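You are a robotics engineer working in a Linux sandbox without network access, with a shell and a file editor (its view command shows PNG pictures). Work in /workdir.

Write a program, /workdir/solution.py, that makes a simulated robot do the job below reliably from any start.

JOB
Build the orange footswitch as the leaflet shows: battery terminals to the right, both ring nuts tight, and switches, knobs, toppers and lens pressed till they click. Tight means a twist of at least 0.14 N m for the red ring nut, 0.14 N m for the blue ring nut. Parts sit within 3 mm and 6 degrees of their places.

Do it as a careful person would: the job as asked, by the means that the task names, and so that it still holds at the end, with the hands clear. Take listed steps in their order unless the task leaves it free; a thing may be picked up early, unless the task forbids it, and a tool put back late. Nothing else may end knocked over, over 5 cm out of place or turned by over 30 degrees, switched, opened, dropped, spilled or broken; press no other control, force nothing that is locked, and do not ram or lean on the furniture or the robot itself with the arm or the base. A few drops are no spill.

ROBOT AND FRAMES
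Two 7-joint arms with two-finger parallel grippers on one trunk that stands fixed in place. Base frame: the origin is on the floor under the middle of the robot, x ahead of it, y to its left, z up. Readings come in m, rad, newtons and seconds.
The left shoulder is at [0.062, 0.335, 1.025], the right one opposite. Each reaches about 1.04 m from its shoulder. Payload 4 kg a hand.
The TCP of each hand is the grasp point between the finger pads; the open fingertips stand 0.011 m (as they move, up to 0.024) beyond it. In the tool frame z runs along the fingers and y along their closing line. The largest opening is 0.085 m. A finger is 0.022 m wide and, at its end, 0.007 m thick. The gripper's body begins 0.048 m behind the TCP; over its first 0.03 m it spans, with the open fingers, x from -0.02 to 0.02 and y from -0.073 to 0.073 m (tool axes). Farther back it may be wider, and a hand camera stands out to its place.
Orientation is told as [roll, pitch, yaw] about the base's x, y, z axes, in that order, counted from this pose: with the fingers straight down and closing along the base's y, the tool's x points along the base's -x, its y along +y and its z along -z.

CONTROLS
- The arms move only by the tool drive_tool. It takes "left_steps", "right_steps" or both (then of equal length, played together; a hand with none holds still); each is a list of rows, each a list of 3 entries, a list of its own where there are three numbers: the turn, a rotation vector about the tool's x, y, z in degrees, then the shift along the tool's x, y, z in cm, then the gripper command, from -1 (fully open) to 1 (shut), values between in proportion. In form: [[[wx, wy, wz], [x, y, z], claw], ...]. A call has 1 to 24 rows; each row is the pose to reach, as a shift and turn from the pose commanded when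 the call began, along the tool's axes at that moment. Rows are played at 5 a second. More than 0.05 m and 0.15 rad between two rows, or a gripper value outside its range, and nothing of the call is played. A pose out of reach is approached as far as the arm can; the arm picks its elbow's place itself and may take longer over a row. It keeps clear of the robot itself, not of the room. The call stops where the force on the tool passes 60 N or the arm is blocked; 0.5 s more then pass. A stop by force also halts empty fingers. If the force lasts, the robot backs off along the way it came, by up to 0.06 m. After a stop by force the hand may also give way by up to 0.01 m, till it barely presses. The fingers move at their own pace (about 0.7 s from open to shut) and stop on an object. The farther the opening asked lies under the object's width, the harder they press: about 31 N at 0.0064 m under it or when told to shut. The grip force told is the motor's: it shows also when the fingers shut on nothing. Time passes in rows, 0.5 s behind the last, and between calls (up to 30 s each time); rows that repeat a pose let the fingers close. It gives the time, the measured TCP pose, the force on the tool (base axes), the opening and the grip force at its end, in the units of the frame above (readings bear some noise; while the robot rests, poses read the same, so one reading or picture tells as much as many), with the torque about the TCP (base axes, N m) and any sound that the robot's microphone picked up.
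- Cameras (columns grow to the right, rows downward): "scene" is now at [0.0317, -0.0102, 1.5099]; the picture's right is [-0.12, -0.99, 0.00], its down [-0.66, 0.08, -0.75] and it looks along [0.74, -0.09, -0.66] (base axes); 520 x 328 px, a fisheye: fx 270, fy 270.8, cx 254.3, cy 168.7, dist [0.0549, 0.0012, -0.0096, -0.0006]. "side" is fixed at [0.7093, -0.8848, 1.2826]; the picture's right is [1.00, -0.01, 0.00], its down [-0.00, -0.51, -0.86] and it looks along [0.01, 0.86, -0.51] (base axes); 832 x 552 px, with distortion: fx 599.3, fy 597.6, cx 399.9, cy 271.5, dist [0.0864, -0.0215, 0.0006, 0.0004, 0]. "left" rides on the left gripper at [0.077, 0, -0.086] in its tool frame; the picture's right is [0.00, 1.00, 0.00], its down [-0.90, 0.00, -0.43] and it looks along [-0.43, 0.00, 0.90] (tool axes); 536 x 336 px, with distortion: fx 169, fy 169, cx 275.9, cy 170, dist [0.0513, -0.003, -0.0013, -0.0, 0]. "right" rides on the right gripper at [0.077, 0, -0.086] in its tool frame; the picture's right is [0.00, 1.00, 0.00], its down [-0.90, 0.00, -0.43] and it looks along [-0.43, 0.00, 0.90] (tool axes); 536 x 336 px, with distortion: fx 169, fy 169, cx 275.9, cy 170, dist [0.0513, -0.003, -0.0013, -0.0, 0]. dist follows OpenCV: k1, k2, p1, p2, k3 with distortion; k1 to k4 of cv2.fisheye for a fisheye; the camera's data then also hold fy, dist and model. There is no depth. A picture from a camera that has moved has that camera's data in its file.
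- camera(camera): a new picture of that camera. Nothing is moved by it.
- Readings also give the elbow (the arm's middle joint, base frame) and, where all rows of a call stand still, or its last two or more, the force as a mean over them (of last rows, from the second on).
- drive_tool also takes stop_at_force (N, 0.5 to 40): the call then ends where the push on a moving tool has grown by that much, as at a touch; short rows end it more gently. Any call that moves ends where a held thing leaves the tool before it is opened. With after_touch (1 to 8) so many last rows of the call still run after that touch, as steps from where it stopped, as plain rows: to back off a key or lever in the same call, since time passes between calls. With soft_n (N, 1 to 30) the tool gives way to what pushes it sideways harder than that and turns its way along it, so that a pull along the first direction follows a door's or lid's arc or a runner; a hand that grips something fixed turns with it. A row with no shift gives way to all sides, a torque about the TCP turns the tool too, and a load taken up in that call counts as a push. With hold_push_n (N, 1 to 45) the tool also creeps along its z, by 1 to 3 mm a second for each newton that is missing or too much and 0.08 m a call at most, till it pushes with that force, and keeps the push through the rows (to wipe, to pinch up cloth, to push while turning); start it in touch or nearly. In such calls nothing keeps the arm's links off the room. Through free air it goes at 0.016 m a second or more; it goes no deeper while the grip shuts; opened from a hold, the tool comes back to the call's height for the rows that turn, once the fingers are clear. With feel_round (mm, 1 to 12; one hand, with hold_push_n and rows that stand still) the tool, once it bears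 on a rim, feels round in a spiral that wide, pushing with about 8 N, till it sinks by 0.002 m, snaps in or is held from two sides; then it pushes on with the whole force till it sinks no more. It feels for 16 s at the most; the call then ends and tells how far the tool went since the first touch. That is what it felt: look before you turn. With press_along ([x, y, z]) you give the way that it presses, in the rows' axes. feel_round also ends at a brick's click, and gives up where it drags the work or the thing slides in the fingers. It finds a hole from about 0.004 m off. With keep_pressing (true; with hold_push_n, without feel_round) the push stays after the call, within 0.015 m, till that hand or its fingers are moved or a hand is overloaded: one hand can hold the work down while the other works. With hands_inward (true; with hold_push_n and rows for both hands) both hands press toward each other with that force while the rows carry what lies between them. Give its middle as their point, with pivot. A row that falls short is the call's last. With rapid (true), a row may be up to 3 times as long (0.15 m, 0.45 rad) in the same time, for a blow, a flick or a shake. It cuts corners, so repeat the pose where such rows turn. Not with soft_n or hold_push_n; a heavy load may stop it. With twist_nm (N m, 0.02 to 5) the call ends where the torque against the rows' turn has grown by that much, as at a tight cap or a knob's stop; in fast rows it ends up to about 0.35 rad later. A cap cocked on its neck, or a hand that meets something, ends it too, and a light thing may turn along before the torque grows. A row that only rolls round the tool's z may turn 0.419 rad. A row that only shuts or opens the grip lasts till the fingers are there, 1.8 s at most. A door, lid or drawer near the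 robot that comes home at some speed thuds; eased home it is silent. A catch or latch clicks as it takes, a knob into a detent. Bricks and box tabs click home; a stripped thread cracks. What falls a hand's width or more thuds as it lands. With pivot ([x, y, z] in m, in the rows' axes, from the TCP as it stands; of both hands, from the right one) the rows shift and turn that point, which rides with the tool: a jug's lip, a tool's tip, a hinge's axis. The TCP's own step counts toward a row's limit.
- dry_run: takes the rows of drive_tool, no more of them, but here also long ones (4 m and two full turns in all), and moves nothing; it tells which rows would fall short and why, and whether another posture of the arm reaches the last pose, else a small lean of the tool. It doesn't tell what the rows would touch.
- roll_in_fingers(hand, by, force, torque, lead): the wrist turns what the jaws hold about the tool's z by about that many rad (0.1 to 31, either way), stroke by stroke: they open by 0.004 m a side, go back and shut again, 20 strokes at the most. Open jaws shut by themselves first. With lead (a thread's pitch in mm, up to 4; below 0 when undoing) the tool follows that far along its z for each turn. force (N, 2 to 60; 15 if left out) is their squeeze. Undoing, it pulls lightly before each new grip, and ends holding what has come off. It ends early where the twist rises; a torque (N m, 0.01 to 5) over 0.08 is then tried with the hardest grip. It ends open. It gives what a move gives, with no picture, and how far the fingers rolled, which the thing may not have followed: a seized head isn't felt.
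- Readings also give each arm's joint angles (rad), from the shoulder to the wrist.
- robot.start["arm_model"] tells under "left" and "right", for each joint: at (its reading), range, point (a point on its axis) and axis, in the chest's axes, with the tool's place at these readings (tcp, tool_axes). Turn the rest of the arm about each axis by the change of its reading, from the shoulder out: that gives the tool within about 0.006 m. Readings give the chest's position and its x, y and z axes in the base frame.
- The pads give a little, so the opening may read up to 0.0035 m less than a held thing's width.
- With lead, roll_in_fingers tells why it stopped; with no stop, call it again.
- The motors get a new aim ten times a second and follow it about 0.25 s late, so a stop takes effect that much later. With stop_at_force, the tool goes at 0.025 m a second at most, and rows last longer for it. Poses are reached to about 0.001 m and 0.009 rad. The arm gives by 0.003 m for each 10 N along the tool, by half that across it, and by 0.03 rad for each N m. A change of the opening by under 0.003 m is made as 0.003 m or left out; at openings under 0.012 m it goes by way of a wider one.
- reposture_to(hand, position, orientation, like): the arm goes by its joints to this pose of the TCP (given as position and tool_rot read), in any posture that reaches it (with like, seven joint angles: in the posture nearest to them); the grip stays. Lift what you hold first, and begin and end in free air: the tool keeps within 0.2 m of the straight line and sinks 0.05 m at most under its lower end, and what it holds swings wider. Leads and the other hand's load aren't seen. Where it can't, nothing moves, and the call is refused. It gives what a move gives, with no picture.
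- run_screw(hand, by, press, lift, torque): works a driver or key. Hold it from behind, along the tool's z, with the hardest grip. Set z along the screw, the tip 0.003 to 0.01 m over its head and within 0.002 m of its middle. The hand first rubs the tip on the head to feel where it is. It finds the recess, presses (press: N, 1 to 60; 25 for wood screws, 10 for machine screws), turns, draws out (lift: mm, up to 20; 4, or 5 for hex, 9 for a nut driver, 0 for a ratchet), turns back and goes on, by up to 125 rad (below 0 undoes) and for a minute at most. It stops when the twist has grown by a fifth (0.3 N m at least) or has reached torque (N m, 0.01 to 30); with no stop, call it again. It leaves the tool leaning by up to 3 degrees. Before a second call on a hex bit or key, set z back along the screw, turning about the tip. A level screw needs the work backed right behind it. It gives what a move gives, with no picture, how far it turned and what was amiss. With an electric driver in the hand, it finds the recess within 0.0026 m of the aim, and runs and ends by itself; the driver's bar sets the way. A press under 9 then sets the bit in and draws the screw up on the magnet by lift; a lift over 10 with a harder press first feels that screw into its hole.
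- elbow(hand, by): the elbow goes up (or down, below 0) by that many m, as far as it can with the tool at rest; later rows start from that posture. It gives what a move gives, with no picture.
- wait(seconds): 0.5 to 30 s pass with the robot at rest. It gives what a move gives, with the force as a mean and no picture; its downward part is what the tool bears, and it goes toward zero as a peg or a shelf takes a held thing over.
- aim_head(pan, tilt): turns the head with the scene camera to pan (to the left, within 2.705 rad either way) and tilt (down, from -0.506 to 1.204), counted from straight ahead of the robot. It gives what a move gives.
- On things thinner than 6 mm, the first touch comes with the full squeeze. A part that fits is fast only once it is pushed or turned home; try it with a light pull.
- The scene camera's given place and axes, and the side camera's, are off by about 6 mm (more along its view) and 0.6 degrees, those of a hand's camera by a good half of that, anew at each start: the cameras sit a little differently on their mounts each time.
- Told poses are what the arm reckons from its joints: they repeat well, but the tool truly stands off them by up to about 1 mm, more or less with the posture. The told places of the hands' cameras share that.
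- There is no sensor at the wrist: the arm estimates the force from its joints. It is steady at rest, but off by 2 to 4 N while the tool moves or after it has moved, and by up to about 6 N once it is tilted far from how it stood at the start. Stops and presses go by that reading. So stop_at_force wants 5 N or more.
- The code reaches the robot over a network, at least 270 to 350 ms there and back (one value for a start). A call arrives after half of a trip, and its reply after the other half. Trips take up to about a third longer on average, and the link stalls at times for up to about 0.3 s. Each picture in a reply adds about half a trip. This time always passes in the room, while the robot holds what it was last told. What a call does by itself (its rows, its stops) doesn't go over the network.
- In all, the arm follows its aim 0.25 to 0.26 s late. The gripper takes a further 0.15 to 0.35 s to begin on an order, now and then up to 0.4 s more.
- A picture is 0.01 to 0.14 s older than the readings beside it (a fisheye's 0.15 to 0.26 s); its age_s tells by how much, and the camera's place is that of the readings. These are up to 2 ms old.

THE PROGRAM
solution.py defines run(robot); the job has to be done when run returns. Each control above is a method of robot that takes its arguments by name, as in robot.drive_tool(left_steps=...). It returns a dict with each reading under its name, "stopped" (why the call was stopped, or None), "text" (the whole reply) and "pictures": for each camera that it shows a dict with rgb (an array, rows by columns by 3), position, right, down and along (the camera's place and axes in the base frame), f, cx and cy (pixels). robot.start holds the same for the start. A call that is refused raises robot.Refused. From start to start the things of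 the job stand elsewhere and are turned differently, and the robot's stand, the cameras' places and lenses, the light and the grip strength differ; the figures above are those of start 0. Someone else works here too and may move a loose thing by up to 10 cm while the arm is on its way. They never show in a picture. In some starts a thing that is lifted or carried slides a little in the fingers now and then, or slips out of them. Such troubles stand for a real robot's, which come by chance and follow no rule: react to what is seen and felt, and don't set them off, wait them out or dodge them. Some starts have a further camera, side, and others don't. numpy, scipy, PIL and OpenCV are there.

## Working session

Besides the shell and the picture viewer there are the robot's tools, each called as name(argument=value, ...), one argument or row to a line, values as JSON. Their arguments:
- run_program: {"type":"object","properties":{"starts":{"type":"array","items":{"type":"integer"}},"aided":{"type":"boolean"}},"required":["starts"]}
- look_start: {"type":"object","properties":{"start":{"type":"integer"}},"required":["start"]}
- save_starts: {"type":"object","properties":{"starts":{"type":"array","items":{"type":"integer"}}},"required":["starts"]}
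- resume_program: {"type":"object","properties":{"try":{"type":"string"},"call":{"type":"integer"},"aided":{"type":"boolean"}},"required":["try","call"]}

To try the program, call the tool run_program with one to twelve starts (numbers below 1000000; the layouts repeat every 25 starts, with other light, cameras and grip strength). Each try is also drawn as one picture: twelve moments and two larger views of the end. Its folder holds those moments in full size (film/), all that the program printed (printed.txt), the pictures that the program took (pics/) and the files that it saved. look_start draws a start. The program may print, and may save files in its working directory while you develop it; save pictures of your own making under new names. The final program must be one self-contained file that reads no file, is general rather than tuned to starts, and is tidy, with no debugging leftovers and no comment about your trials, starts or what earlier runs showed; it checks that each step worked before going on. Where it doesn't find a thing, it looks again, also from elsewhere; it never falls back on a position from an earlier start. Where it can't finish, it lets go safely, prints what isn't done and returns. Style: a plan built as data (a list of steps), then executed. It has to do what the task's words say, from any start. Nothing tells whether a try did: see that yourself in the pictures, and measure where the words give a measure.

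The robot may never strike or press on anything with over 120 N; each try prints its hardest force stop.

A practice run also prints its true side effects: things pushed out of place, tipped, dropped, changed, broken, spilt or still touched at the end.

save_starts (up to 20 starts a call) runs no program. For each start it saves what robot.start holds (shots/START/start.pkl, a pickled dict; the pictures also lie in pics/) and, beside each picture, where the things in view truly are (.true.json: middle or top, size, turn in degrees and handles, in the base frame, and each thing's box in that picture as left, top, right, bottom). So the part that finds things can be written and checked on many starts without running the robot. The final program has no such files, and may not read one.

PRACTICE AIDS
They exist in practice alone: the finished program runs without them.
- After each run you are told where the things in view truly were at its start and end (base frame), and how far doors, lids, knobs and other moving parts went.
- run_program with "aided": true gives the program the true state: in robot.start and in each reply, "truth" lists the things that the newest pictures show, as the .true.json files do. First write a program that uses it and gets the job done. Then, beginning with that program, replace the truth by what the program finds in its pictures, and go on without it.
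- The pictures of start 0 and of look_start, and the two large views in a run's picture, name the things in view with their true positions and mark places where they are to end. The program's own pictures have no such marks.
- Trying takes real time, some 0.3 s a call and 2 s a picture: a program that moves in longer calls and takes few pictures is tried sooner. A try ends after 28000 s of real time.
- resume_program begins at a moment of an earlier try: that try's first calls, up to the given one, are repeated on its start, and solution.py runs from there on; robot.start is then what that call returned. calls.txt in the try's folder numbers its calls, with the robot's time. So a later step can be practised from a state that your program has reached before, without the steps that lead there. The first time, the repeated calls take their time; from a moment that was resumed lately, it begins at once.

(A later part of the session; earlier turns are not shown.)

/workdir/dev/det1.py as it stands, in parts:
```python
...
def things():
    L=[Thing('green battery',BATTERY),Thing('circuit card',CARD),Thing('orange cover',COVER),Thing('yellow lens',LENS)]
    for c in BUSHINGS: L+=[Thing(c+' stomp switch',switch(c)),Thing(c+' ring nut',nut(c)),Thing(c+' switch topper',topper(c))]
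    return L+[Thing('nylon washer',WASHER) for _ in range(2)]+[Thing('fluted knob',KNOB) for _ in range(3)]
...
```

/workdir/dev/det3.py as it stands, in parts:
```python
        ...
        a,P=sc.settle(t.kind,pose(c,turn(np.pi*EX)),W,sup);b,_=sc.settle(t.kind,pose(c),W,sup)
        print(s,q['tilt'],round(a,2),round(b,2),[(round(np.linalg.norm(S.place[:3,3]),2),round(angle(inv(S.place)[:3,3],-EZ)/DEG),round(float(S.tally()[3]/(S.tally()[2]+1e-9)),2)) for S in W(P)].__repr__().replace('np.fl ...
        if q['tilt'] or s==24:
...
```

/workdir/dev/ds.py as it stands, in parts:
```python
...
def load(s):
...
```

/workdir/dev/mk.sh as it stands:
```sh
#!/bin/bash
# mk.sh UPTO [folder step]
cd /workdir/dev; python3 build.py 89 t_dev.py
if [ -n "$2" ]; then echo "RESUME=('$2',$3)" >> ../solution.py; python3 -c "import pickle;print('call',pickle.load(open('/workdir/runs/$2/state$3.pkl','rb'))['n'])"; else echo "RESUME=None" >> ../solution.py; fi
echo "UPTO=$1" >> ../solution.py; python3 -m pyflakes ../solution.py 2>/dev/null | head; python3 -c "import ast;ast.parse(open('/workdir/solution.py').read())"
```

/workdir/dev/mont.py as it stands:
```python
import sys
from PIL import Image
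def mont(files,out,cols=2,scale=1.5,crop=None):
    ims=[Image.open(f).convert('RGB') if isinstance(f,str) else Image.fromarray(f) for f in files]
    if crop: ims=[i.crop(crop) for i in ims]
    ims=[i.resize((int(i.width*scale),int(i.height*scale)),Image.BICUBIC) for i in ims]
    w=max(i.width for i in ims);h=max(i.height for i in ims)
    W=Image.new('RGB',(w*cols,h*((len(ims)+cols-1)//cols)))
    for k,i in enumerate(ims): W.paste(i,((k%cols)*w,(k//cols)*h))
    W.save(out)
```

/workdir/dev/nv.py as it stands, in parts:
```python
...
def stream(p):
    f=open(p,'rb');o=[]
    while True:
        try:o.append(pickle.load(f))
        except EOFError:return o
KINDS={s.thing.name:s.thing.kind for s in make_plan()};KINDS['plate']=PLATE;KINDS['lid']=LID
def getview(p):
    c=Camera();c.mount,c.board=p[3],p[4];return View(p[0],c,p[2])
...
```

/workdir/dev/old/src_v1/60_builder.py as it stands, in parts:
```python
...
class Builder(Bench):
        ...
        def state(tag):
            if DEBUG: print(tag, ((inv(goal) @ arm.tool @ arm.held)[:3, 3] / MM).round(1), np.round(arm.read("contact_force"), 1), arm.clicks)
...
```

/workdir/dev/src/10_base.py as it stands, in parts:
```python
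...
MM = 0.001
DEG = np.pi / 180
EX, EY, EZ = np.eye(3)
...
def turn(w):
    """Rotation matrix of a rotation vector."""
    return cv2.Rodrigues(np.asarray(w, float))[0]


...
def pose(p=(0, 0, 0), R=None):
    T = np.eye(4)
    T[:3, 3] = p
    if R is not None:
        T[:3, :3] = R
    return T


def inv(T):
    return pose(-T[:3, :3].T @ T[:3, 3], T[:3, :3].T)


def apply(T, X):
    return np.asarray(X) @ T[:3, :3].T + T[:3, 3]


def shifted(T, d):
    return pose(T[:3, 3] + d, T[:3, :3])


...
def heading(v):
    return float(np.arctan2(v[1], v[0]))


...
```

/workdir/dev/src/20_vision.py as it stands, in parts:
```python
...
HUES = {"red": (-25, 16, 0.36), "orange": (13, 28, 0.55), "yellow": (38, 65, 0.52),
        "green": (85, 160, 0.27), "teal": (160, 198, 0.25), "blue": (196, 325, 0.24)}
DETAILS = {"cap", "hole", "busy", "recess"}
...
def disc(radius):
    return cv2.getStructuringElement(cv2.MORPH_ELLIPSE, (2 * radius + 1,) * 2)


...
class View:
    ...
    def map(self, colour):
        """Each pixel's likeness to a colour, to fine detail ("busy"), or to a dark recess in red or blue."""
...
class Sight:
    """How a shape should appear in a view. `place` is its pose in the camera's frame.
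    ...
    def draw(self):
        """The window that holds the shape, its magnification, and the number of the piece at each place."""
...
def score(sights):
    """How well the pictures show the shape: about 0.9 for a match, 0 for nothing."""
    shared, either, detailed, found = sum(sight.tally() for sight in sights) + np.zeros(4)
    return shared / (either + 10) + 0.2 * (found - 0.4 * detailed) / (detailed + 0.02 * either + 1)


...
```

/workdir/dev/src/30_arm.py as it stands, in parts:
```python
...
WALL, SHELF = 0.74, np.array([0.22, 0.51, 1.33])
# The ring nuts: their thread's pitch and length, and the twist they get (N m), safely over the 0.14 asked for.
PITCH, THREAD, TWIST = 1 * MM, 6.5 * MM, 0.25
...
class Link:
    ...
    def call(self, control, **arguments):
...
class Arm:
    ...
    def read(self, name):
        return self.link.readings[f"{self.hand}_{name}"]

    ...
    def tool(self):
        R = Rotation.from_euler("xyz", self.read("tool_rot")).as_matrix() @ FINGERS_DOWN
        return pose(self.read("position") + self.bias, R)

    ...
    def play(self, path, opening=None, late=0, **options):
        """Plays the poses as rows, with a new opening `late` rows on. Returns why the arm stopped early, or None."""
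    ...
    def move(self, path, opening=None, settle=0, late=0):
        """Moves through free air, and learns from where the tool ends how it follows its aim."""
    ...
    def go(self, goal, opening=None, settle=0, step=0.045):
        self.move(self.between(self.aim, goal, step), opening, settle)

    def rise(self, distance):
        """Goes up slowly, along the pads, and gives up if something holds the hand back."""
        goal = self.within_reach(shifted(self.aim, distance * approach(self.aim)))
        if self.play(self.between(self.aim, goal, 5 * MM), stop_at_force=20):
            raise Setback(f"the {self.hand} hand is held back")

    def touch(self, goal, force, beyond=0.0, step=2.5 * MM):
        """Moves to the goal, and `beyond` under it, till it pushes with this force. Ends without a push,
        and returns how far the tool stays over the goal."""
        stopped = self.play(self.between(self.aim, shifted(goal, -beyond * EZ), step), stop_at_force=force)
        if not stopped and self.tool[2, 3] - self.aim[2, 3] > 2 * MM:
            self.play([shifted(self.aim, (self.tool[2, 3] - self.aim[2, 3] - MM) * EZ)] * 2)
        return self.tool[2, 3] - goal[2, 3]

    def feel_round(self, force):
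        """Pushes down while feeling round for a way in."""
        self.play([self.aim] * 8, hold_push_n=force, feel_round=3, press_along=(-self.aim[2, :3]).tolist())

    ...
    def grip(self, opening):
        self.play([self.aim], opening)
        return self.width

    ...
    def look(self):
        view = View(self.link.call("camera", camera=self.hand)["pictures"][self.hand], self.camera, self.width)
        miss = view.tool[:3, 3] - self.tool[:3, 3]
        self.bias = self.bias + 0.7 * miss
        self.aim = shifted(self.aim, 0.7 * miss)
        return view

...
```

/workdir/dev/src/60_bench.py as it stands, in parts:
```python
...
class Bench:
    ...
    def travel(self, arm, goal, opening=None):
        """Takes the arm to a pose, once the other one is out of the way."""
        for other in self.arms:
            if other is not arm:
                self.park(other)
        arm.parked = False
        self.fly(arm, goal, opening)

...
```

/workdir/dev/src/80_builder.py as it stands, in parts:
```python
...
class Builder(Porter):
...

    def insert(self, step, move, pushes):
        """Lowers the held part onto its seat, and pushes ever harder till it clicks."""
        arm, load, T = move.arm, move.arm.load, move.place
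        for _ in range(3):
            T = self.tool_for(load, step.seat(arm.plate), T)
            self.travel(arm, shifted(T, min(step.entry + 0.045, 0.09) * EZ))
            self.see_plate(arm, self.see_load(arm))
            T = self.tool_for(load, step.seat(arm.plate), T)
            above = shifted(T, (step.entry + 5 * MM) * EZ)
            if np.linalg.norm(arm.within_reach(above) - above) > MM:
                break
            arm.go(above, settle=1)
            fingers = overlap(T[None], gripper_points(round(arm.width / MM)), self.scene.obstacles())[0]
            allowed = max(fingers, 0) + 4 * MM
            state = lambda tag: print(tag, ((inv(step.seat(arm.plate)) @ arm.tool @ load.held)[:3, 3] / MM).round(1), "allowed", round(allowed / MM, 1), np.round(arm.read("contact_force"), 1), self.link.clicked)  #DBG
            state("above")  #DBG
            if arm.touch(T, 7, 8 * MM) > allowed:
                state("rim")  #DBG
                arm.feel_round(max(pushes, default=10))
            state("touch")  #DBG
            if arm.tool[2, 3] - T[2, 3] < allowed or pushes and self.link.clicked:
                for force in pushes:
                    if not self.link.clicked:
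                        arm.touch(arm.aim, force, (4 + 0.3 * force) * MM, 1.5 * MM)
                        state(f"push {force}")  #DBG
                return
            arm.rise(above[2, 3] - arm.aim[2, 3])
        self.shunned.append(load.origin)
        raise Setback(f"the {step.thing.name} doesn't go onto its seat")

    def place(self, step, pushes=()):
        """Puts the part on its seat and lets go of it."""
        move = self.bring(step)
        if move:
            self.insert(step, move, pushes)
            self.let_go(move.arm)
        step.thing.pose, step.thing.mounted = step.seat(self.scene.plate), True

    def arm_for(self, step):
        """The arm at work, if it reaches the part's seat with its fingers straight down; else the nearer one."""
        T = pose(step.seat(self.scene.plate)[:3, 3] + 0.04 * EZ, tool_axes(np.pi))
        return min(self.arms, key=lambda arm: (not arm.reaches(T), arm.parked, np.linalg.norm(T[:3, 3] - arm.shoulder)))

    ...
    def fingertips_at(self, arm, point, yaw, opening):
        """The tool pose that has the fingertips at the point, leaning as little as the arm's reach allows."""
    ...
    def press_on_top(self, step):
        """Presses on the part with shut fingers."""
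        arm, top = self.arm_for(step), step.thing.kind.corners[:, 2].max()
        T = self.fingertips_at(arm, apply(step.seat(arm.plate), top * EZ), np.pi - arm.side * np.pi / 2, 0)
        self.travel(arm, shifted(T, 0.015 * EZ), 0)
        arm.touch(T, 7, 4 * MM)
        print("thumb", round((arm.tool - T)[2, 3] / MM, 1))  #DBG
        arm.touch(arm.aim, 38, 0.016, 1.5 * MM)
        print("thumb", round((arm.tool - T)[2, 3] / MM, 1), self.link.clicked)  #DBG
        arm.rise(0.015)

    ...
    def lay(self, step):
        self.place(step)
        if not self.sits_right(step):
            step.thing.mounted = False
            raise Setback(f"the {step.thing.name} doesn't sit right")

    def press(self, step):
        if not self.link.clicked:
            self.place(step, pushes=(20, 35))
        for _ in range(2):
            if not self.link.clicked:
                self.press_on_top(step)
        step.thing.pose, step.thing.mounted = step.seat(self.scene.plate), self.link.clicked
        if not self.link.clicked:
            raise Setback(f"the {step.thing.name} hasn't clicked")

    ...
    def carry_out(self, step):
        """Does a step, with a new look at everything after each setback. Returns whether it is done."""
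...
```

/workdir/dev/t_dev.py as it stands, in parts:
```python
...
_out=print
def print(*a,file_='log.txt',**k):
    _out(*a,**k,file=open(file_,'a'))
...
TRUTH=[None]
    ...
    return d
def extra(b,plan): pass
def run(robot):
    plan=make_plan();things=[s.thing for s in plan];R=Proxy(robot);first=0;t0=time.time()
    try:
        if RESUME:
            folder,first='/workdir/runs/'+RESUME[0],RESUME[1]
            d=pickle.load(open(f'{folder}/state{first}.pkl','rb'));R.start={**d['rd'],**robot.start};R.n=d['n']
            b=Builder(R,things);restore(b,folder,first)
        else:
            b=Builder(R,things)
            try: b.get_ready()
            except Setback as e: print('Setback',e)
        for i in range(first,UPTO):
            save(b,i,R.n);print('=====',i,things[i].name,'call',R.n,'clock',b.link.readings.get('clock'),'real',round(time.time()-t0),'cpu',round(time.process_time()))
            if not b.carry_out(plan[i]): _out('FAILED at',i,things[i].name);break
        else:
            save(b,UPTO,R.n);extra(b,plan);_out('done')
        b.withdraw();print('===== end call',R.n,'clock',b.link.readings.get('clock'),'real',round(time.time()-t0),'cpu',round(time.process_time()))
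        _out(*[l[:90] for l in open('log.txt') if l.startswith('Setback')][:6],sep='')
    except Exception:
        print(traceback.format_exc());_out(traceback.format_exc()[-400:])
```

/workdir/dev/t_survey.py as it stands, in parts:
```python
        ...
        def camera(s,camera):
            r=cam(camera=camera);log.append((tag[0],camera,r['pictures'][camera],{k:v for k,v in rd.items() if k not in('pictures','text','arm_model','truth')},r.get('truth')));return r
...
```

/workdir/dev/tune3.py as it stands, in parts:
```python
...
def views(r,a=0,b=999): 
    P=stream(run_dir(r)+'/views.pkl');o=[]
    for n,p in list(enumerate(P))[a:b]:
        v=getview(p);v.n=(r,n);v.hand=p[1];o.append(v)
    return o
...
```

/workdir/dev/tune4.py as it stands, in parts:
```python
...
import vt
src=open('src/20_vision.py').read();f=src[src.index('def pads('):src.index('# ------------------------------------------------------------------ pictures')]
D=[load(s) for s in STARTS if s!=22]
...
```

View /workdir/runs/016_start120/film.png

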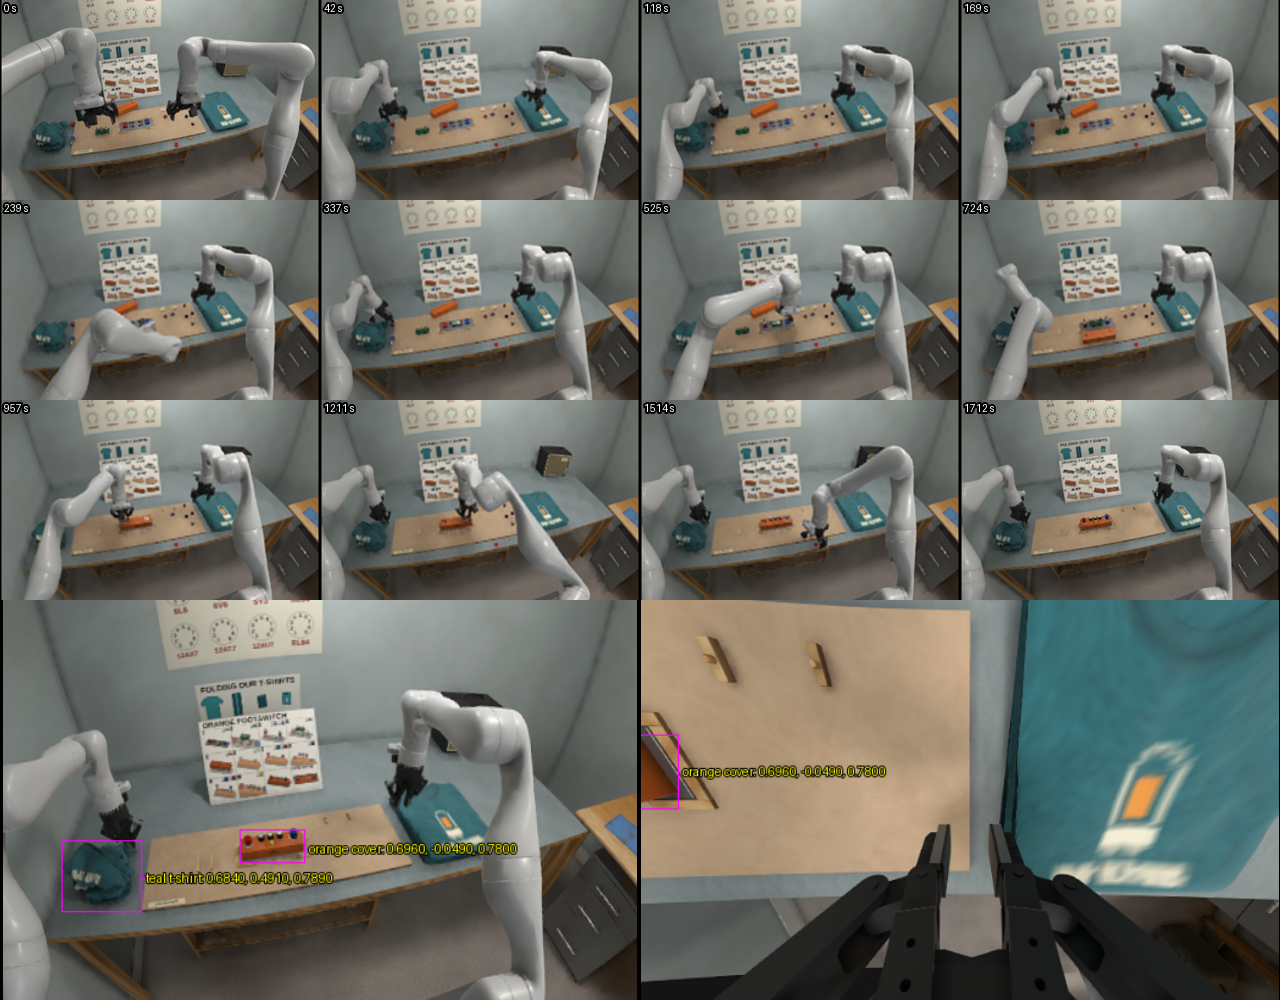

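```bash
cd /workdir/runs; cut -c1-130 016_start120/log.txt | grep -v "^above\|TRUE\|truth\|^plan\|^plate" | sed -n '/===== 7/,$p'; grep -h "^nut" -A1 016*/log.txt | grep -v "^--" | cut -c1-120 | paste - - | cut -c1-150
```

```text
===== 7 red ring nut call 372 clock 838.6 real 704 cpu 37
examine red ring nut 2 0.92 (0.7214,-0.2406,0.7613) up [-0.  0.  1.] yaw 2
move right (0.719,-0.239,0.784) 332/-7/0 (0.693,0.019,0.836) 345/-7/0 True
hover 0.94 (0.7214,-0.2406,0.7613) up [-0.  0.  1.] yaw 2 [-0. -0.  0.]
in hand 0.89 0.94 [ 0.6 -0.   1. ] [-0.  -1.7  0. ] 22.1
touch [ 0.3  0.2 -1.2] allowed 4.0 [2.9 0.9 2.6] False
mounted 0.85 0.89 [-1.5  0.2  1.2] [ 0.3 -0.4  0.1]
nut 6.1 False
nut 3.6 False
nut 0.9 False
  call 417 the twist at the wrist rose to the torque asked for []
nut 0.1 True
===== 8 blue ring nut call 423 clock 1095.7 real 998 cpu 38
examine blue ring nut 2 0.94 (0.7301,-0.2915,0.7613) up [-0.  0.  1.] yaw -4
move right (0.730,-0.292,0.783) 296/0/0 (0.696,-0.118,0.835) 315/0/0 True
hover 0.93 (0.7301,-0.2915,0.7613) up [-0.  0.  1.] yaw -6 [ 0. -0.  0.]
in hand 0.8 0.81 [0.2 0.  1.2] [-0. -1.  0.] 22.4
touch [ 0.9  0.6 -1.3] allowed 4.0 [ 1.6 -0.4  1.4] False
mounted 0.85 0.91 [-0.8 -0.3  0.3] [-0.3  0.2 -0.3]
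nut 5.7 False
nut 3.0 False
nut 0.4 False
  call 468 the twist at the wrist rose to the torque asked for []
nut -0.2 True
===== 9 knob call 474 clock 1347.9 real 1290 cpu 39
examine knob 2 0.92 (0.7902,-0.3965,0.7663) up [-0.  0.  1.] yaw 3
move right (0.788,-0.398,0.787) 213/7/0 (0.703,-0.024,0.831) 240/7/0 True
hover 0.91 (0.7902,-0.3965,0.7663) up [-0.  0.  1.] yaw 3 [-0. -0.  0.]
in hand 0.84 0.87 [-0.4  0.1  0.1] [ 0.  -0.2  0. ] 18.7
touch [0.2 0.3 0.8] allowed 4.0 [1.6 1.6 1.2] False
push 20 [0.2 0.5 0.8] allowed 4.0 [1.6 1.7 2.2] False
  call 493  ['heard: snap']
push 35 [ 0.2  0.6 -0.4] allowed 4.0 [1.7 1.2 3. ] True
===== 10 knob call 496 clock 1391.2 real 1340 cpu 40
examine knob 2 0.77 (0.6201,-0.3893,0.7663) up [-0.  0.  1.] yaw -3
examine knob 3 0.75 (0.6201,-0.3893,0.7663) up [-0.  0.  1.] yaw -3
move right (0.622,-0.391,0.787) 132/-7/0 (0.705,-0.053,0.832) 105/-7/0 True
hover 0.63 (0.6201,-0.3893,0.7663) up [-0.  0.  1.] yaw -3 [-0. -0.  0.]
in hand 0.71 0.7 [-0.1 -0.1  0.2] [ 0.  -0.1 -0. ] 18.7
touch [-0.4  0.9 -0.1] allowed 4.0 [2.6 0.7 0.6] False
push 20 [-0.5  0.  -0.1] allowed 4.0 [3.8 0.8 2.2] False
  call 522  ['heard: snap']
push 35 [-0.   0.  -1.4] allowed 4.0 [ 1.6 -0.6  3.6] True
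===== 11 knob call 525 clock 1448.6 real 1401 cpu 40
examine knob 2 0.83 (0.7073,-0.4215,0.7663) up [-0.  0.  1.] yaw -3
move right (0.707,-0.421,0.785) 222/0/0 (0.704,-0.078,0.829) 255/0/0 True
hover 0.91 (0.7073,-0.4215,0.7663) up [-0.  0.  1.] yaw -4 [-0.  0.  0.]
in hand 0.93 0.93 [-0.2  0.  -0.4] [-0.  -0.1  0. ] 18.5
touch [0.  0.2 0.9] allowed 4.0 [0.9 1.4 2.3] False
push 20 [-0.1  0.2  0.9] allowed 4.0 [2.2 1.2 3.7] False
  call 543  ['heard: snap']
push 35 [-0.2  0.5 -0.3] allowed 4.0 [3.  0.2 4.3] True
===== 12 red topper call 546 clock 1493.3 real 1453 cpu 41
examine red topper 2 0.99 (0.5078,-0.2465,0.7508) up [ 0.  0. -1.] yaw 172
examine red topper 3 0.98 (0.5078,-0.2465,0.7508) up [ 0.  0. -1.] yaw 148
move right (0.501,-0.234,0.774) 298/-32/0 (0.608,-0.154,0.778) 293/68/0 False
hover 1.02 (0.5080,-0.2467,0.7508) up [ 0.  0. -1.] yaw 147 [ 0.2 -0.2  0. ]
in hand 1.07 1.07 [ 0.1  0.  -0.3] [-0.  -1.2  0. ] 21.6
examine red topper 2 0.92 (0.5999,-0.1287,0.7682) up [0.98 0.   0.17] yaw -68
examine red topper 3 0.95 (0.6000,-0.1286,0.7682) up [0.98 0.   0.17] yaw -67
move right (0.590,-0.110,0.778) 113/66/-7 (0.697,0.012,0.844) 105/-14/0 True
hover 0.95 (0.5999,-0.1287,0.7682) up [0.98 0.   0.17] yaw -69 [-0.1 -0.1  0. ]
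in hand 0.95 0.95 [-0.4  0.1  0.3] [-0.   1.1  0. ] 22.1
touch [0.1 0.3 2.1] allowed 4.0 [ 2.2 -0.1  1.3] False
push 20 [0.4 0.3 1.4] allowed 4.0 [3.7 0.3 2.7] False
push 35 [0.3 0.3 0.9] allowed 4.0 [ 3.4 -0.7  3.4] False
thumb 1.6
  call 605  ['heard: snap']
thumb 0.7 True
===== 13 blue topper call 607 clock 1623.5 real 1606 cpu 46
examine blue topper 2 0.97 (0.6914,-0.3734,0.7633) up [-0.  0.  1.] yaw -2
move right (0.691,-0.373,0.784) 103/0/0 (0.696,-0.118,0.842) 120/0/0 True
hover 0.93 (0.6915,-0.3734,0.7633) up [-0.  0.  1.] yaw -5 [0. 0. 0.]
in hand 0.96 0.96 [ 0.7 -0.  -0.4] [ 0.  -0.4  0. ] 21.6
touch [0.8 1.3 1.6] allowed 4.0 [ 1.9 -0.4  0.4] False
push 20 [0.8 1.3 1.6] allowed 4.0 [ 3.4 -0.9  2.1] False
  call 625  ['heard: snap']
push 35 [0.9 1.5 0.3] allowed 4.0 [ 2.4 -1.7  1.2] True
===== 14 lens call 628 clock 1666.0 real 1663 cpu 47
examine lens 2 0.94 (0.5314,-0.3404,0.7516) up [-0.  0.  1.] yaw -2
move right (0.531,-0.340,0.772) 178/0/0 (0.682,-0.050,0.827) 195/0/0 True
hover 0.92 (0.5314,-0.3404,0.7516) up [-0.  0.  1.] yaw -3 [ 0. -0.  0.]
in hand 0.84 0.84 [0.  0.  0.5] [ 0.  -0.2 -0. ] 12.7
touch [-0.3  0.4  1. ] allowed 4.0 [2.8 2.1 0. ] False
push 20 [-0.4  0.4  1. ] allowed 4.0 [2.5 1.9 1. ] False
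  call 647  ['heard: snap']
push 35 [-0.1  0.1 -0.1] allowed 4.0 [2.9 0.8 1.1] True
===== end call 651 clock 1711.8 real 1723 cpu 48
nut 6.9 False	   TRUE red ring nut [-1.3 -0.5  0.4] tilt 0 0.0 yaw -113.0 -89.8 [0.809, 0.817]
nut 3.9 False	   TRUE red ring nut [-1.3 -0.5  0.4] tilt 0 0.0 yaw -113.0 -89.8 [0.809, 0.817]
nut 1.2 False	   TRUE red ring nut [-1.3 -0.5  0.4] tilt 0 0.0 yaw -113.0 -89.8 [0.809, 0.817]
nut 0.6 True	   TRUE red ring nut [-1.3 -0.5  0.4] tilt 0 0.0 yaw -113.0 -89.8 [0.809, 0.817]
nut 6.8 False	   TRUE blue ring nut [-0.8  0.5  0.4] tilt 0 0.0 yaw 99.0 -89.8 [0.809, 0.817]
nut 4.0 False	   TRUE blue ring nut [-0.8  0.5  0.4] tilt 0 0.0 yaw 99.0 -89.8 [0.809, 0.817]
nut 1.6 False	   TRUE blue ring nut [-0.8  0.5  0.4] tilt 0 0.0 yaw 99.0 -89.8 [0.809, 0.817]
nut 0.6 True	   TRUE blue ring nut [-0.8  0.5  0.4] tilt 0 0.0 yaw 99.0 -89.8 [0.809, 0.817]
nut 6.3 False	   TRUE red ring nut [-1.7  0.4  0.4] tilt 0 0.0 yaw -20.0 -89.9 [0.809, 0.817]
nut 3.7 False	   TRUE red ring nut [-1.7  0.4  0.4] tilt 0 0.0 yaw -20.0 -89.9 [0.809, 0.817]
nut 1.2 False	   TRUE red ring nut [-1.7  0.4  0.4] tilt 0 0.0 yaw -20.0 -89.9 [0.809, 0.817]
nut 0.3 True	   TRUE red ring nut [-1.7  0.4  0.4] tilt 0 0.0 yaw -20.0 -89.9 [0.809, 0.817]
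nut 5.5 False	   TRUE blue ring nut [-1.4  1.4  0.4] tilt 0 0.0 yaw 153.0 -89.9 [0.809, 0.817]
nut 2.8 False	   TRUE blue ring nut [-1.4  1.4  0.4] tilt 0 0.0 yaw 153.0 -89.9 [0.809, 0.817]
nut 0.3 False	   TRUE blue ring nut [-1.4  1.4  0.4] tilt 0 0.0 yaw 153.0 -89.9 [0.809, 0.817]
nut -0.4 True	   TRUE blue ring nut [-1.4  1.4  0.4] tilt 0 0.0 yaw 153.0 -89.9 [0.809, 0.817]
nut 6.1 False	   TRUE red ring nut [-0.2 -0.2  0.3] tilt 0 0.0 yaw -82.0 -89.9 [0.809, 0.817]
nut 3.6 False	   TRUE red ring nut [-0.2 -0.2  0.3] tilt 0 0.0 yaw -82.0 -89.9 [0.809, 0.817]
nut 0.9 False	   TRUE red ring nut [-0.2 -0.2  0.3] tilt 0 0.0 yaw -82.0 -89.9 [0.809, 0.817]
nut 0.1 True	   TRUE red ring nut [-0.2 -0.2  0.3] tilt 0 0.0 yaw -82.0 -89.9 [0.809, 0.817]
nut 5.7 False	   TRUE blue ring nut [ 0.  -0.2  0.3] tilt 0 0.0 yaw -114.0 -89.9 [0.809, 0.817]
nut 3.0 False	   TRUE blue ring nut [ 0.  -0.2  0.3] tilt 0 0.0 yaw -114.0 -89.9 [0.809, 0.817]
nut 0.4 False	   TRUE blue ring nut [ 0.  -0.2  0.3] tilt 0 0.0 yaw -114.0 -89.9 [0.809, 0.817]
nut -0.2 True	   TRUE blue ring nut [ 0.  -0.2  0.3] tilt 0 0.0 yaw -114.0 -89.9 [0.809, 0.817]
```

```bash
cd /workdir/runs; for s in 102 111; do cut -c1-130 016_start$s/log.txt | grep  "=====\|^move\|^hover\|^mounted\|rim\|Setb\|wrong\|seek\|thumb" | awk '/=====/{printf "\n%s %s %s: ",$2,$3,$4} /^hover/{printf "h%s ",$2} /^mounted/{printf "M%s/%s ",$2,$3} /^move/{printf "[%s %s>%s] ",substr($2,1,1),$4,$6} /rim|Setb|wrong|seek|thumb/{printf "<<%s>> ",$0}'; done; cd ../dev; python3 nv.py 016_start120 all card battery
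```

```text
0 battery call: [l 90/22/-7>90/22/0] h0.82 M0.84/0.85 
1 red switch: [l 343/-24/0>90/66/0] h1.0 [r 181/0/0>180/0/0] h0.88 
2 blue switch: [l 30/-32/7>90/58/0] h0.9 [r 180/0/0>180/0/0] h0.72 <<rim [0.2 0.2 5.2] allowed 4.0 [-0.6 -0.9  1.1] False>> 
3 card call: [r 270/7/7>270/7/0] h0.55 M0.51/0.52 
4 cover call: [r 266/22/21>90/22/0] h1.01 <<wrong width 64.8>> [r 264/52/14>270/52/0] h1.01 [r 270/0/0>90/0/0] h1.01 M0.95/0.97 
5 washer call: [r 170/7/0>180/7/0] h0.94 M0.88/0.91 
6 washer call: [r 164/7/0>180/7/0] h0.96 M0.75/0.9 
7 red ring: [r 287/0/0>315/0/0] h0.92 M0.9/0.92 
8 blue ring: [r 145/0/0>165/0/0] h0.9 M0.91/0.91 
9 knob call: [r 131/0/0>135/0/0] h0.96 
10 knob call: [r 271/-7/0>255/-7/0] h0.94 
11 knob call: [r 62/-7/-7>105/-7/0] h0.83 
12 red topper: [r 193/0/0>210/0/0] h0.94 <<rim [-0.3  0.4  7.4] allowed 4.0 [-0.4  0.7  1.3] False>> 
13 blue topper: [r 91/0/0>120/0/0] h0.95 
14 lens call: [r 237/2/3>345/0/0] h0.91 
end call 521: 
0 battery call: [l 90/0/-7>90/0/0] h0.79 M0.81/0.81 
1 red switch: [l 182/0/0>180/0/0] h0.91 
2 blue switch: [l 64/-30/0>90/60/0] h0.98 [r 271/0/0>180/0/0] h0.72 
3 card call: [l 270/0/0>270/0/0] h0.35 M0.41/0.4 
4 cover call: [l 130/50/7>90/52/0] h0.97 [l 270/-7/0>270/-7/0] h0.94 M0.8/0.82 
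5 washer call: [r 197/7/0>240/7/0] h0.81 M0.73/0.81 
6 washer call: [r 198/7/0>225/7/0] h0.83 M0.77/0.82 
7 red ring: [r 285/7/0>240/7/0] h0.92 M0.86/0.88 
8 blue ring: [r 284/0/0>300/0/0] h0.92 M0.8/0.92 
9 knob call: [r 140/7/0>225/7/0] h0.87 <<rim [-0.8  0.9 11.3] allowed 4.0 [-0.1  0.5 -0.4] False>> 
10 knob call: [r 273/7/0>285/7/0] h0.98 
11 knob call: [r 169/0/0>240/0/0] h0.88 <<rim [-1.2  0.5 11.1] allowed 4.0 [-0.7 -0.3 -1.7] False>> 
12 red topper: [r 96/-32/0>293/68/0] h1.03 [r 118/66/0>90/-14/0] h0.94 <<thumb 0.7>> <<thumb 0.9 True>> 
13 blue topper: [r 121/0/0>135/0/0] h0.94 <<thumb 1.4>> <<thumb 0.2 True>> 
14 lens call: [r 146/0/0>180/0/0] h0.85 
end call 525: 
```

View /workdir/dev/a.png

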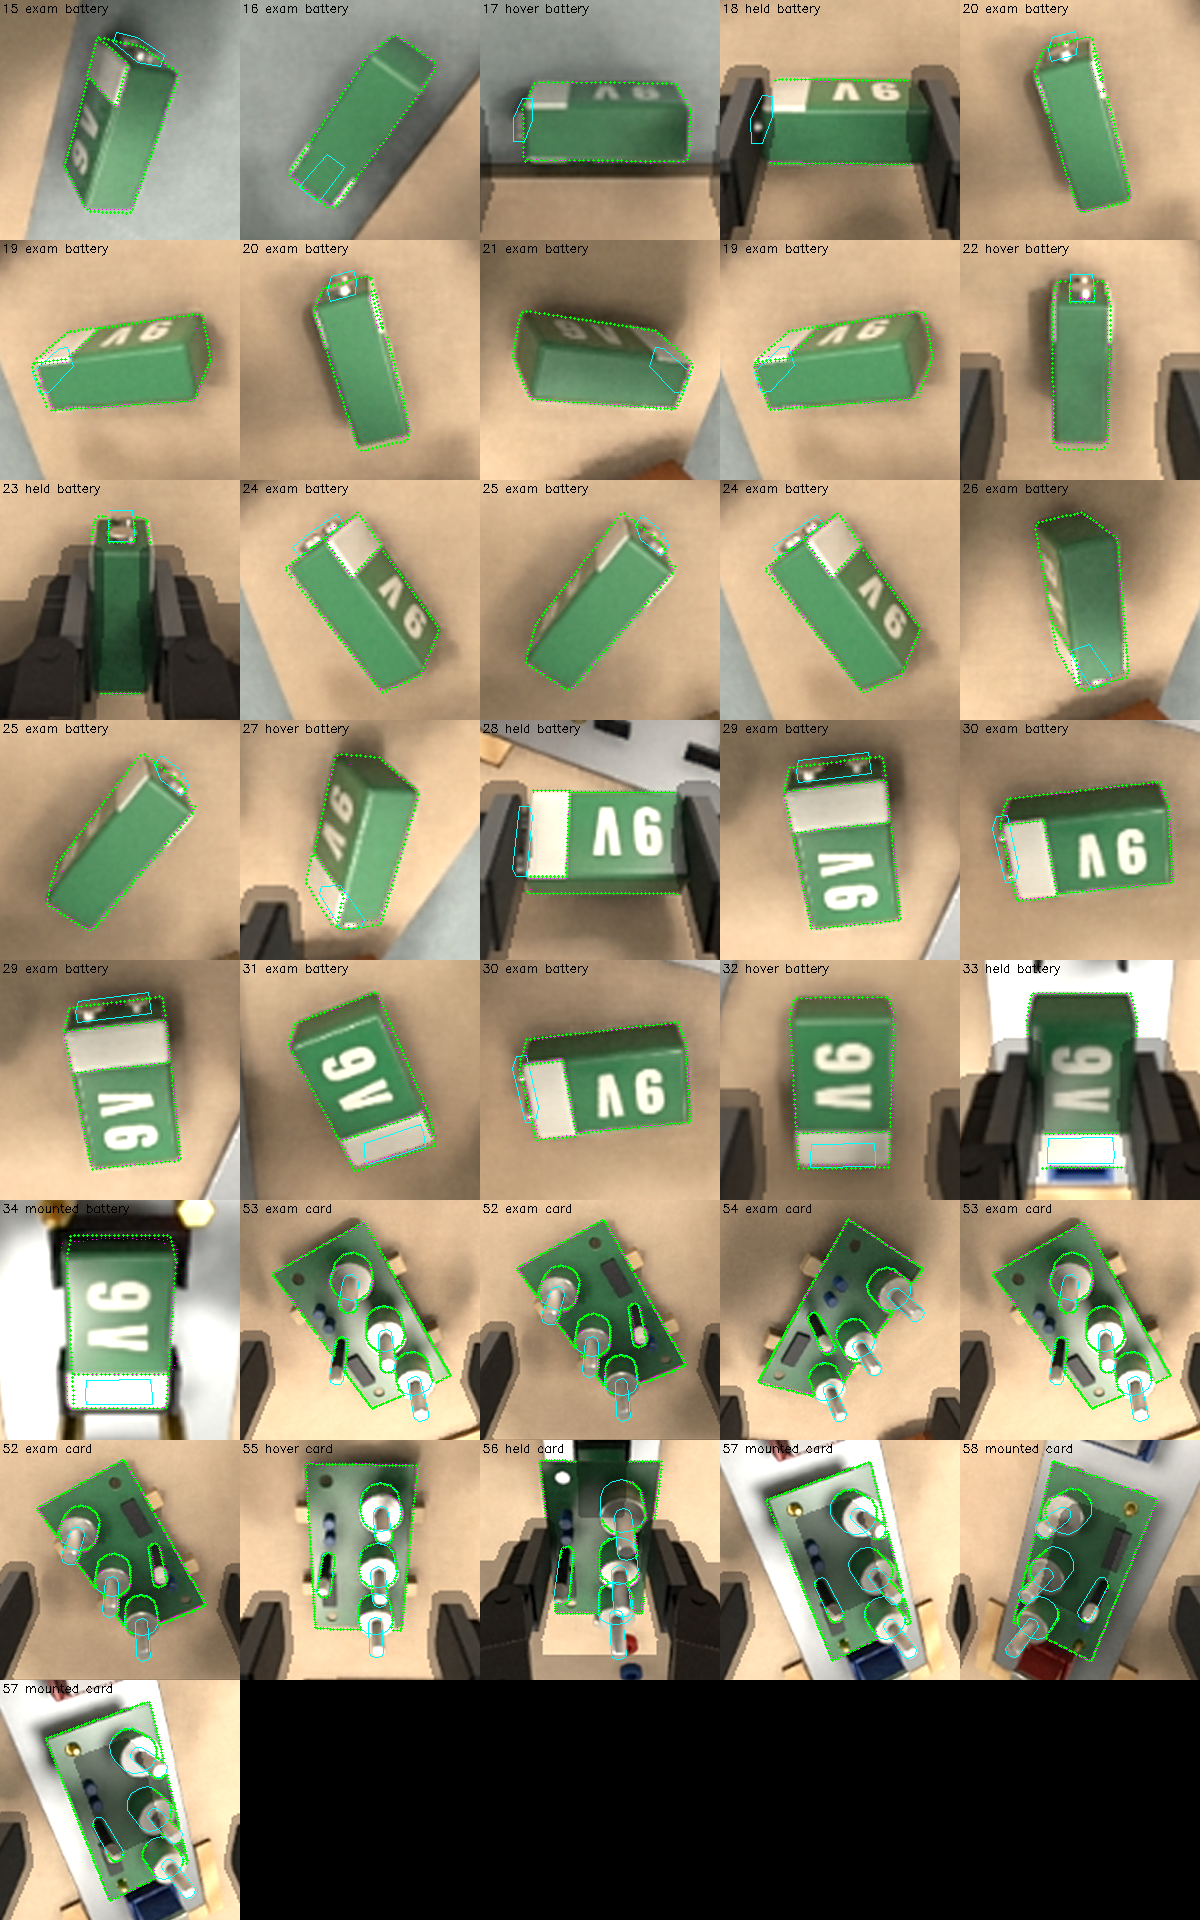

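```bash
cd /workdir/runs; grep -h "roll_in" 016*/replies.txt | cut -c1-260 | head -9
```

```text
317 roll_in_fingers hand=right by=28.274 force=15 torque=0.25 lead=1.0 |t 734.6 [0.6962, -0.032, 0.8315] [-0.007, -0.005, 0.74] [-0.1, 0.5, 0.9] [0.0, 0.03, 0.15] 0.0343 0.0 fingers rolled: 16.406 strokes: 6
326 roll_in_fingers hand=right by=28.274 force=15 torque=0.25 lead=1.0 |t 815.0 [0.6965, -0.0323, 0.8295] [0.005, 0.012, 0.736] [0.5, 1.5, 1.6] [-0.13, 0.18, 0.23] 0.0343 0.1 fingers rolled: 16.406 strokes: 6
335 roll_in_fingers hand=right by=13.764 force=15 torque=0.25 lead=1.0 |t 862.3 [0.696, -0.0324, 0.8292] [-0.004, 0.002, -2.375] [0.6, 1.1, 0.6] [-0.3, 0.13, 0.09] 0.0343 0.3 fingers rolled: 4.643 strokes: 4 stopped: the twist at the wrist rose to the torque a
366 roll_in_fingers hand=right by=28.274 force=15 torque=0.25 lead=1.0 |t 985.4 [0.6961, -0.1689, 0.8312] [-0.004, -0.002, 0.368] [1.1, 0.1, 0.6] [0.14, 0.27, 0.2] 0.0343 0.1 fingers rolled: 16.581 strokes: 6
375 roll_in_fingers hand=right by=28.274 force=15 torque=0.25 lead=1.0 |t 1067.1 [0.6961, -0.1691, 0.8298] [-0.005, -0.011, 0.375] [0.5, -0.5, 0.4] [0.23, 0.15, 0.18] 0.0343 0.1 fingers rolled: 16.581 strokes: 6
384 roll_in_fingers hand=right by=16.219 force=15 torque=0.25 lead=1.0 |t 1113.2 [0.6965, -0.169, 0.8292] [-0.003, -0.005, 2.895] [0.6, -0.1, 0.8] [-0.01, 0.12, 0.13] 0.0343 0.1 fingers rolled: 4.241 strokes: 4 stopped: the twist at the wrist rose to the torqu
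280 roll_in_fingers hand=left by=28.274 force=15 torque=0.25 lead=1.0 |t 679.7 [0.6963, 0.068, 0.8327] [-0.002, -0.01, -0.096] [0.9, 0.3, 0.4] [-0.02, 0.03, 0.12] 0.0353 0.1 fingers rolled: 16.406 strokes: 6
289 roll_in_fingers hand=left by=28.274 force=15 torque=0.25 lead=1.0 |t 760.7 [0.6972, 0.0681, 0.8303] [0.007, -0.009, -0.089] [1.0, 1.3, 0.3] [-0.13, 0.02, 0.16] 0.0357 0.1 fingers rolled: 16.406 strokes: 6
298 roll_in_fingers hand=left by=13.961 force=15 torque=0.25 lead=1.0 |t 808.4 [0.6965, 0.0681, 0.8304] [-0.005, -0.002, 2.365] [-1.6, 0.2, -0.5] [-0.11, -0.25, -0.01] 0.0363 0.1 fingers rolled: 5.096 strokes: 4 stopped: the twist at the wrist rose to the torq
```

```bash
cd /workdir/dev; cat > g1.py <<'E'
from nv import *
import vt,glob
def notes(pat,names=None,tags=None):
    for d in sorted(glob.glob('/workdir/runs/'+pat)):
        P=stream(d+'/views.pkl');seen=set()
        for tag,n,name,T,free in stream(d+'/notes.pkl'):
            if (names and not any(a in name for a in names)) or (tags and tag not in tags) or (tag,n,name) in seen: continue
            seen.add((tag,n,name));v=getview(P[n]);free=np.unpackbits(free)[:v.free.size].reshape(v.free.shape)>0
            yield d.split('/')[-1],tag,n,name,Sight(v,KINDS[name],inv(v.camera.mount)@T if tag=='held' else inv(v.eye)@T,free)
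if __name__=='__main__':
  I=[];O=[]
  for d,tag,n,name,s in notes('016*',['card','battery']):
    v=s.view;w,zoom,labels=s.draw();m=cv2.resize((labels==1).astype(np.uint8),v.free[w].shape[::-1],interpolation=cv2.INTER_NEAREST)
    hsv=cv2.cvtColor(cv2.GaussianBlur(v.rgb,(0,0),.6),cv2.COLOR_RGB2HSV)
    if name=='card': I.append(hsv[w][(cv2.erode(m,disc(1))>0)&s.free[w]])
    out=v.free.copy();out[w]=False;out&=cv2.dilate((v.map('green')>.5).astype(np.uint8),disc(10))==0;O.append(hsv[out][::7])
  for A in(np.vstack(I),np.vstack(O)):
    H,_,_=np.histogram2d(A[:,1],A[:,0],[[0,.04,.07,.1,.14,.18,.22,.27,.35,1.1],[0,40,55,70,85,100,115,130,145,160,175,200,360]]);print((H/len(A)*1000).round().astype(int))
E
python3 g1.py
```

```text
[[  0   0   0   0   0   0   0   0   0   0   0   0]
 [  1   2   1   0   0   0   0   0   0   0   0   0]
 [  2   2   1   1   4   2   0   0   0   0   0   0]
 [  4   4   6  11  10   7   1   1   0   0   0   0]
 [  1   3   5  10  27  16   4   1   0   0   1   1]
 [  1   5  22  22  17  27  11   1   1   1   1   1]
 [  0   4  10  23  26  39  27   1   1   1   1   2]
 [  2  11   9  12  23  57  80   2   1   1   2   3]
 [  2   6   4   6  12  26 197 138   5   3   7  15]]
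[[  0   2   2   2   1   1   1   0   0   0   0   1]
 [  8   8   6  33  59  73  30   5   0   0   0   0]
 [  9   6  14  23  13   3   1   3   3   0   0   0]
 [ 12  10   2   0   0   0   0   0   1   0   0   0]
 [ 38   6   0   0   0   0   0   0   0   0   0   0]
 [ 21   1   0   0   0   0   0   0   0   0   0   0]
 [  6   1   0   0   0   0   0   0   0   1   0   0]
 [ 10   2   0   0   0   0   0   0   0   2   2   1]
 [560   0   0   0   0   0   0   0   0   3  11   4]]
```

```bash
cd /workdir/dev; cat > g2.py <<'E'
from g1 import *
import nv,ds
N=list(notes('016*',['card','battery']))
for g in[(85,160,.27),(68,160,.19),(62,160,.17),(62,160,.15)]:
    vt.HUES['green']=g;R={}
    for d,tag,n,name,s in N:
        s.view.maps={};R.setdefault(name+' '+tag,[]).append(score([s]))
    print(g,{k:(round(min(v),2),round(np.mean(v),2)) for k,v in R.items()})
for s in ds.STARTS:
    V,c,T=ds.load(s);o=[]
    for v in V:
        if v.tag not in('plate','survey'): continue
        vt.HUES['green']=(85,160,.27);v.maps={};out=v.free&(cv2.dilate((v.map('green')>.5).astype(np.uint8),disc(12))==0)
        hsv=cv2.cvtColor(cv2.GaussianBlur(v.rgb,(0,0),.6),cv2.COLOR_RGB2HSV)[out];k=(hsv[:,0]>62)&(hsv[:,0]<160)
        o.append(np.percentile(hsv[k,1],[50,97]) if k.sum()>3000 else [0,0])
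    print(s,np.max(o,0))
E
python3 g2.py 2>&1 | sed 's/np.float64//g'
```

```text
(85, 160, 0.27) {'battery exam': ((0.6), (0.76)), 'battery hover': ((0.67), (0.78)), 'battery held': ((0.66), (0.75)), 'battery mounted': ((0.57), (0.74)), 'card exam': ((0.38), (0.6)), 'card hover': ((0.27), (0.39)), 'card held': ((0.43), (0.5)), 'card mounted': ((0.24), (0.48))}
(68, 160, 0.19) {'battery exam': ((0.7), (0.87)), 'battery hover': ((0.82), (0.87)), 'battery held': ((0.77), (0.86)), 'battery mounted': ((0.77), (0.86)), 'card exam': ((0.57), (0.73)), 'card hover': ((0.58), (0.69)), 'card held': ((0.64), (0.67)), 'card mounted': ((0.44), (0.66))}
(62, 160, 0.17) {'battery exam': ((0.75), (0.9)), 'battery hover': ((0.84), (0.9)), 'battery held': ((0.79), (0.89)), 'battery mounted': ((0.83), (0.89)), 'card exam': ((0.65), (0.76)), 'card hover': ((0.68), (0.76)), 'card held': ((0.67), (0.71)), 'card mounted': ((0.51), (0.7))}
(62, 160, 0.15) {'battery exam': ((0.76), (0.91)), 'battery hover': ((0.86), (0.91)), 'battery held': ((0.79), (0.9)), 'battery mounted': ((0.87), (0.91)), 'card exam': ((0.71), (0.78)), 'card hover': ((0.76), (0.8)), 'card held': ((0.68), (0.73)), 'card mounted': ((0.59), (0.74))}
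0 [0.08 0.2 ]
3 [0.08 0.14]
5 [0.07 0.12]
11 [0.08 0.14]
14 [0.09 0.17]
19 [0.08 0.12]
20 [0.07 0.12]
22 [0.08 0.09]
24 [0.08 0.14]
```

```bash
cd /workdir/dev; cat > ed.py <<'E'
def sub(p,*pairs):
    p='/workdir/dev/'+p;s=open(p).read()
    for a,b in zip(pairs[::2],pairs[1::2]):
        assert s.count(a)==1,(p,a,s.count(a)); s=s.replace(a,b)
    open(p,'w').write(s)
E
python3 - <<'E'
from ed import sub
sub('src/20_vision.py','"green": (85, 160, 0.27)','"green": (62, 160, 0.17)')
sub('src/80_builder.py',
'''    def insert(self, step, move, pushes):
        """Lowers the held part onto its seat, and pushes ever harder till it clicks."""''','''    def insert(self, step, move):
        """Lowers the held part onto its seat, and gives it a firm push if it is one that clicks."""''',
'''        arm, load, T = move.arm, move.arm.load, move.place
''','''        arm, load, T, clicks = move.arm, move.arm.load, move.place, step.action == "press"
''',
'arm.feel_round(max(pushes, default=10))','arm.feel_round(PUSH if clicks else 10)',
'''            if arm.tool[2, 3] - T[2, 3] < allowed or pushes and self.link.clicked:
                for force in pushes:
                    if not self.link.clicked:
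                        arm.touch(arm.aim, force, (4 + 0.3 * force) * MM, 1.5 * MM)
                        state(f"push {force}")  #DBG
                return
''','''            if clicks and self.link.clicked:
                return
            if arm.tool[2, 3] - T[2, 3] < allowed:
                if clicks:
                    arm.push()
                    state("push")  #DBG
                return
''',
'def place(self, step, pushes=()):','def place(self, step):','self.insert(step, move, pushes)','self.insert(step, move)','self.place(step, pushes=(20, 35))','self.place(step)',
'arm.touch(arm.aim, 38, 0.016, 1.5 * MM)','arm.push()')
sub('src/30_arm.py','''    def feel_round(self''','''    def push(self):
        self.touch(self.aim, PUSH, 0.016, 1.5 * MM)

    def feel_round(self''','''# The ring nuts:''','''# The push that makes a part click (N).
PUSH = 37
# The ring nuts:''')
sub('t_dev.py','''            if not b.carry_out(plan[i]): _out('FAILED at',i,things[i].name);break
''','''            if not b.carry_out(plan[i]): _out('FAILED at',i,things[i].name);break
            if hook(b,plan,i): break
''','def extra(b,plan): pass','''def extra(b,plan): pass
def is_start(b,s):
    return np.allclose(pickle.load(open(f'/workdir/shots/{s}/start.pkl','rb'))['left_position'],b.link.robot.r.start['left_position'],atol=1e-3)
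def hook(b,plan,i):
    if i==0: print(os.getcwd(),[k for k in b.link.robot.r.start if not k.startswith(('left','right'))])
    if i==8 and is_start(b,5):
        for st in plan[7:9]:
            arm=b.arm_for(st);foot=apply(arm.plate,st.place-THREAD*EZ);yaw=np.pi+heading(foot-arm.shoulder)+1
            T=b.fingertips_at(arm,foot+2.5*MM*EZ,yaw,0.024);b.travel(arm,shifted(T,0.03*EZ),0.034);arm.touch(T,10)
            def rep(*a):
                arm.look();print('EXP',*a,[(t['yaw'],t['foot_top_z']) for t in TRUTH[0] or [] if t['name']==st.thing.name],'tool yaw',round(np.degrees(arm.read('tool_rot')[2]),1),arm.read('wrist_torque'))
            rep('start')
            if st is plan[7]:
                for by,tq in[(-.6,.1),(-.6,.14),(-.6,.2),(-.6,.3),(3,.1),(1,.14),(1,.2),(1,.25),(1,.35),(1,.5),(1,.7),(1,1.)]:
                    r=b.link.call('roll_in_fingers',hand=arm.hand,by=by,force=15,torque=tq);arm.aim=arm.tool;arm.grip(.034)
                    rep(by,tq,r['fingers rolled'],r['stopped']);arm.go(T)
            else:
                arm.grip(0);A=arm.aim;rep('shut')
                for d in list(range(-1,-13,-1))+[-15,-20,-10,-5,0,3,6,10,15,25]:
                    arm.play([pose(A[:3,3],turn(d*DEG*EZ)@A[:3,:3])]*4);rep(d)
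                arm.grip(.034)
            arm.rise(.03)
        return True''')
E
./mk.sh 15; python3 det1.py 2>&1 | grep -i "card\|batt\|MISS\|cover"
```

```text
   orange cover: e[ 1.9  0.5 -3.1] tilt 10/13 dyaw -0.7
   nylon washer: MISSING
   nylon washer: MISSING
```

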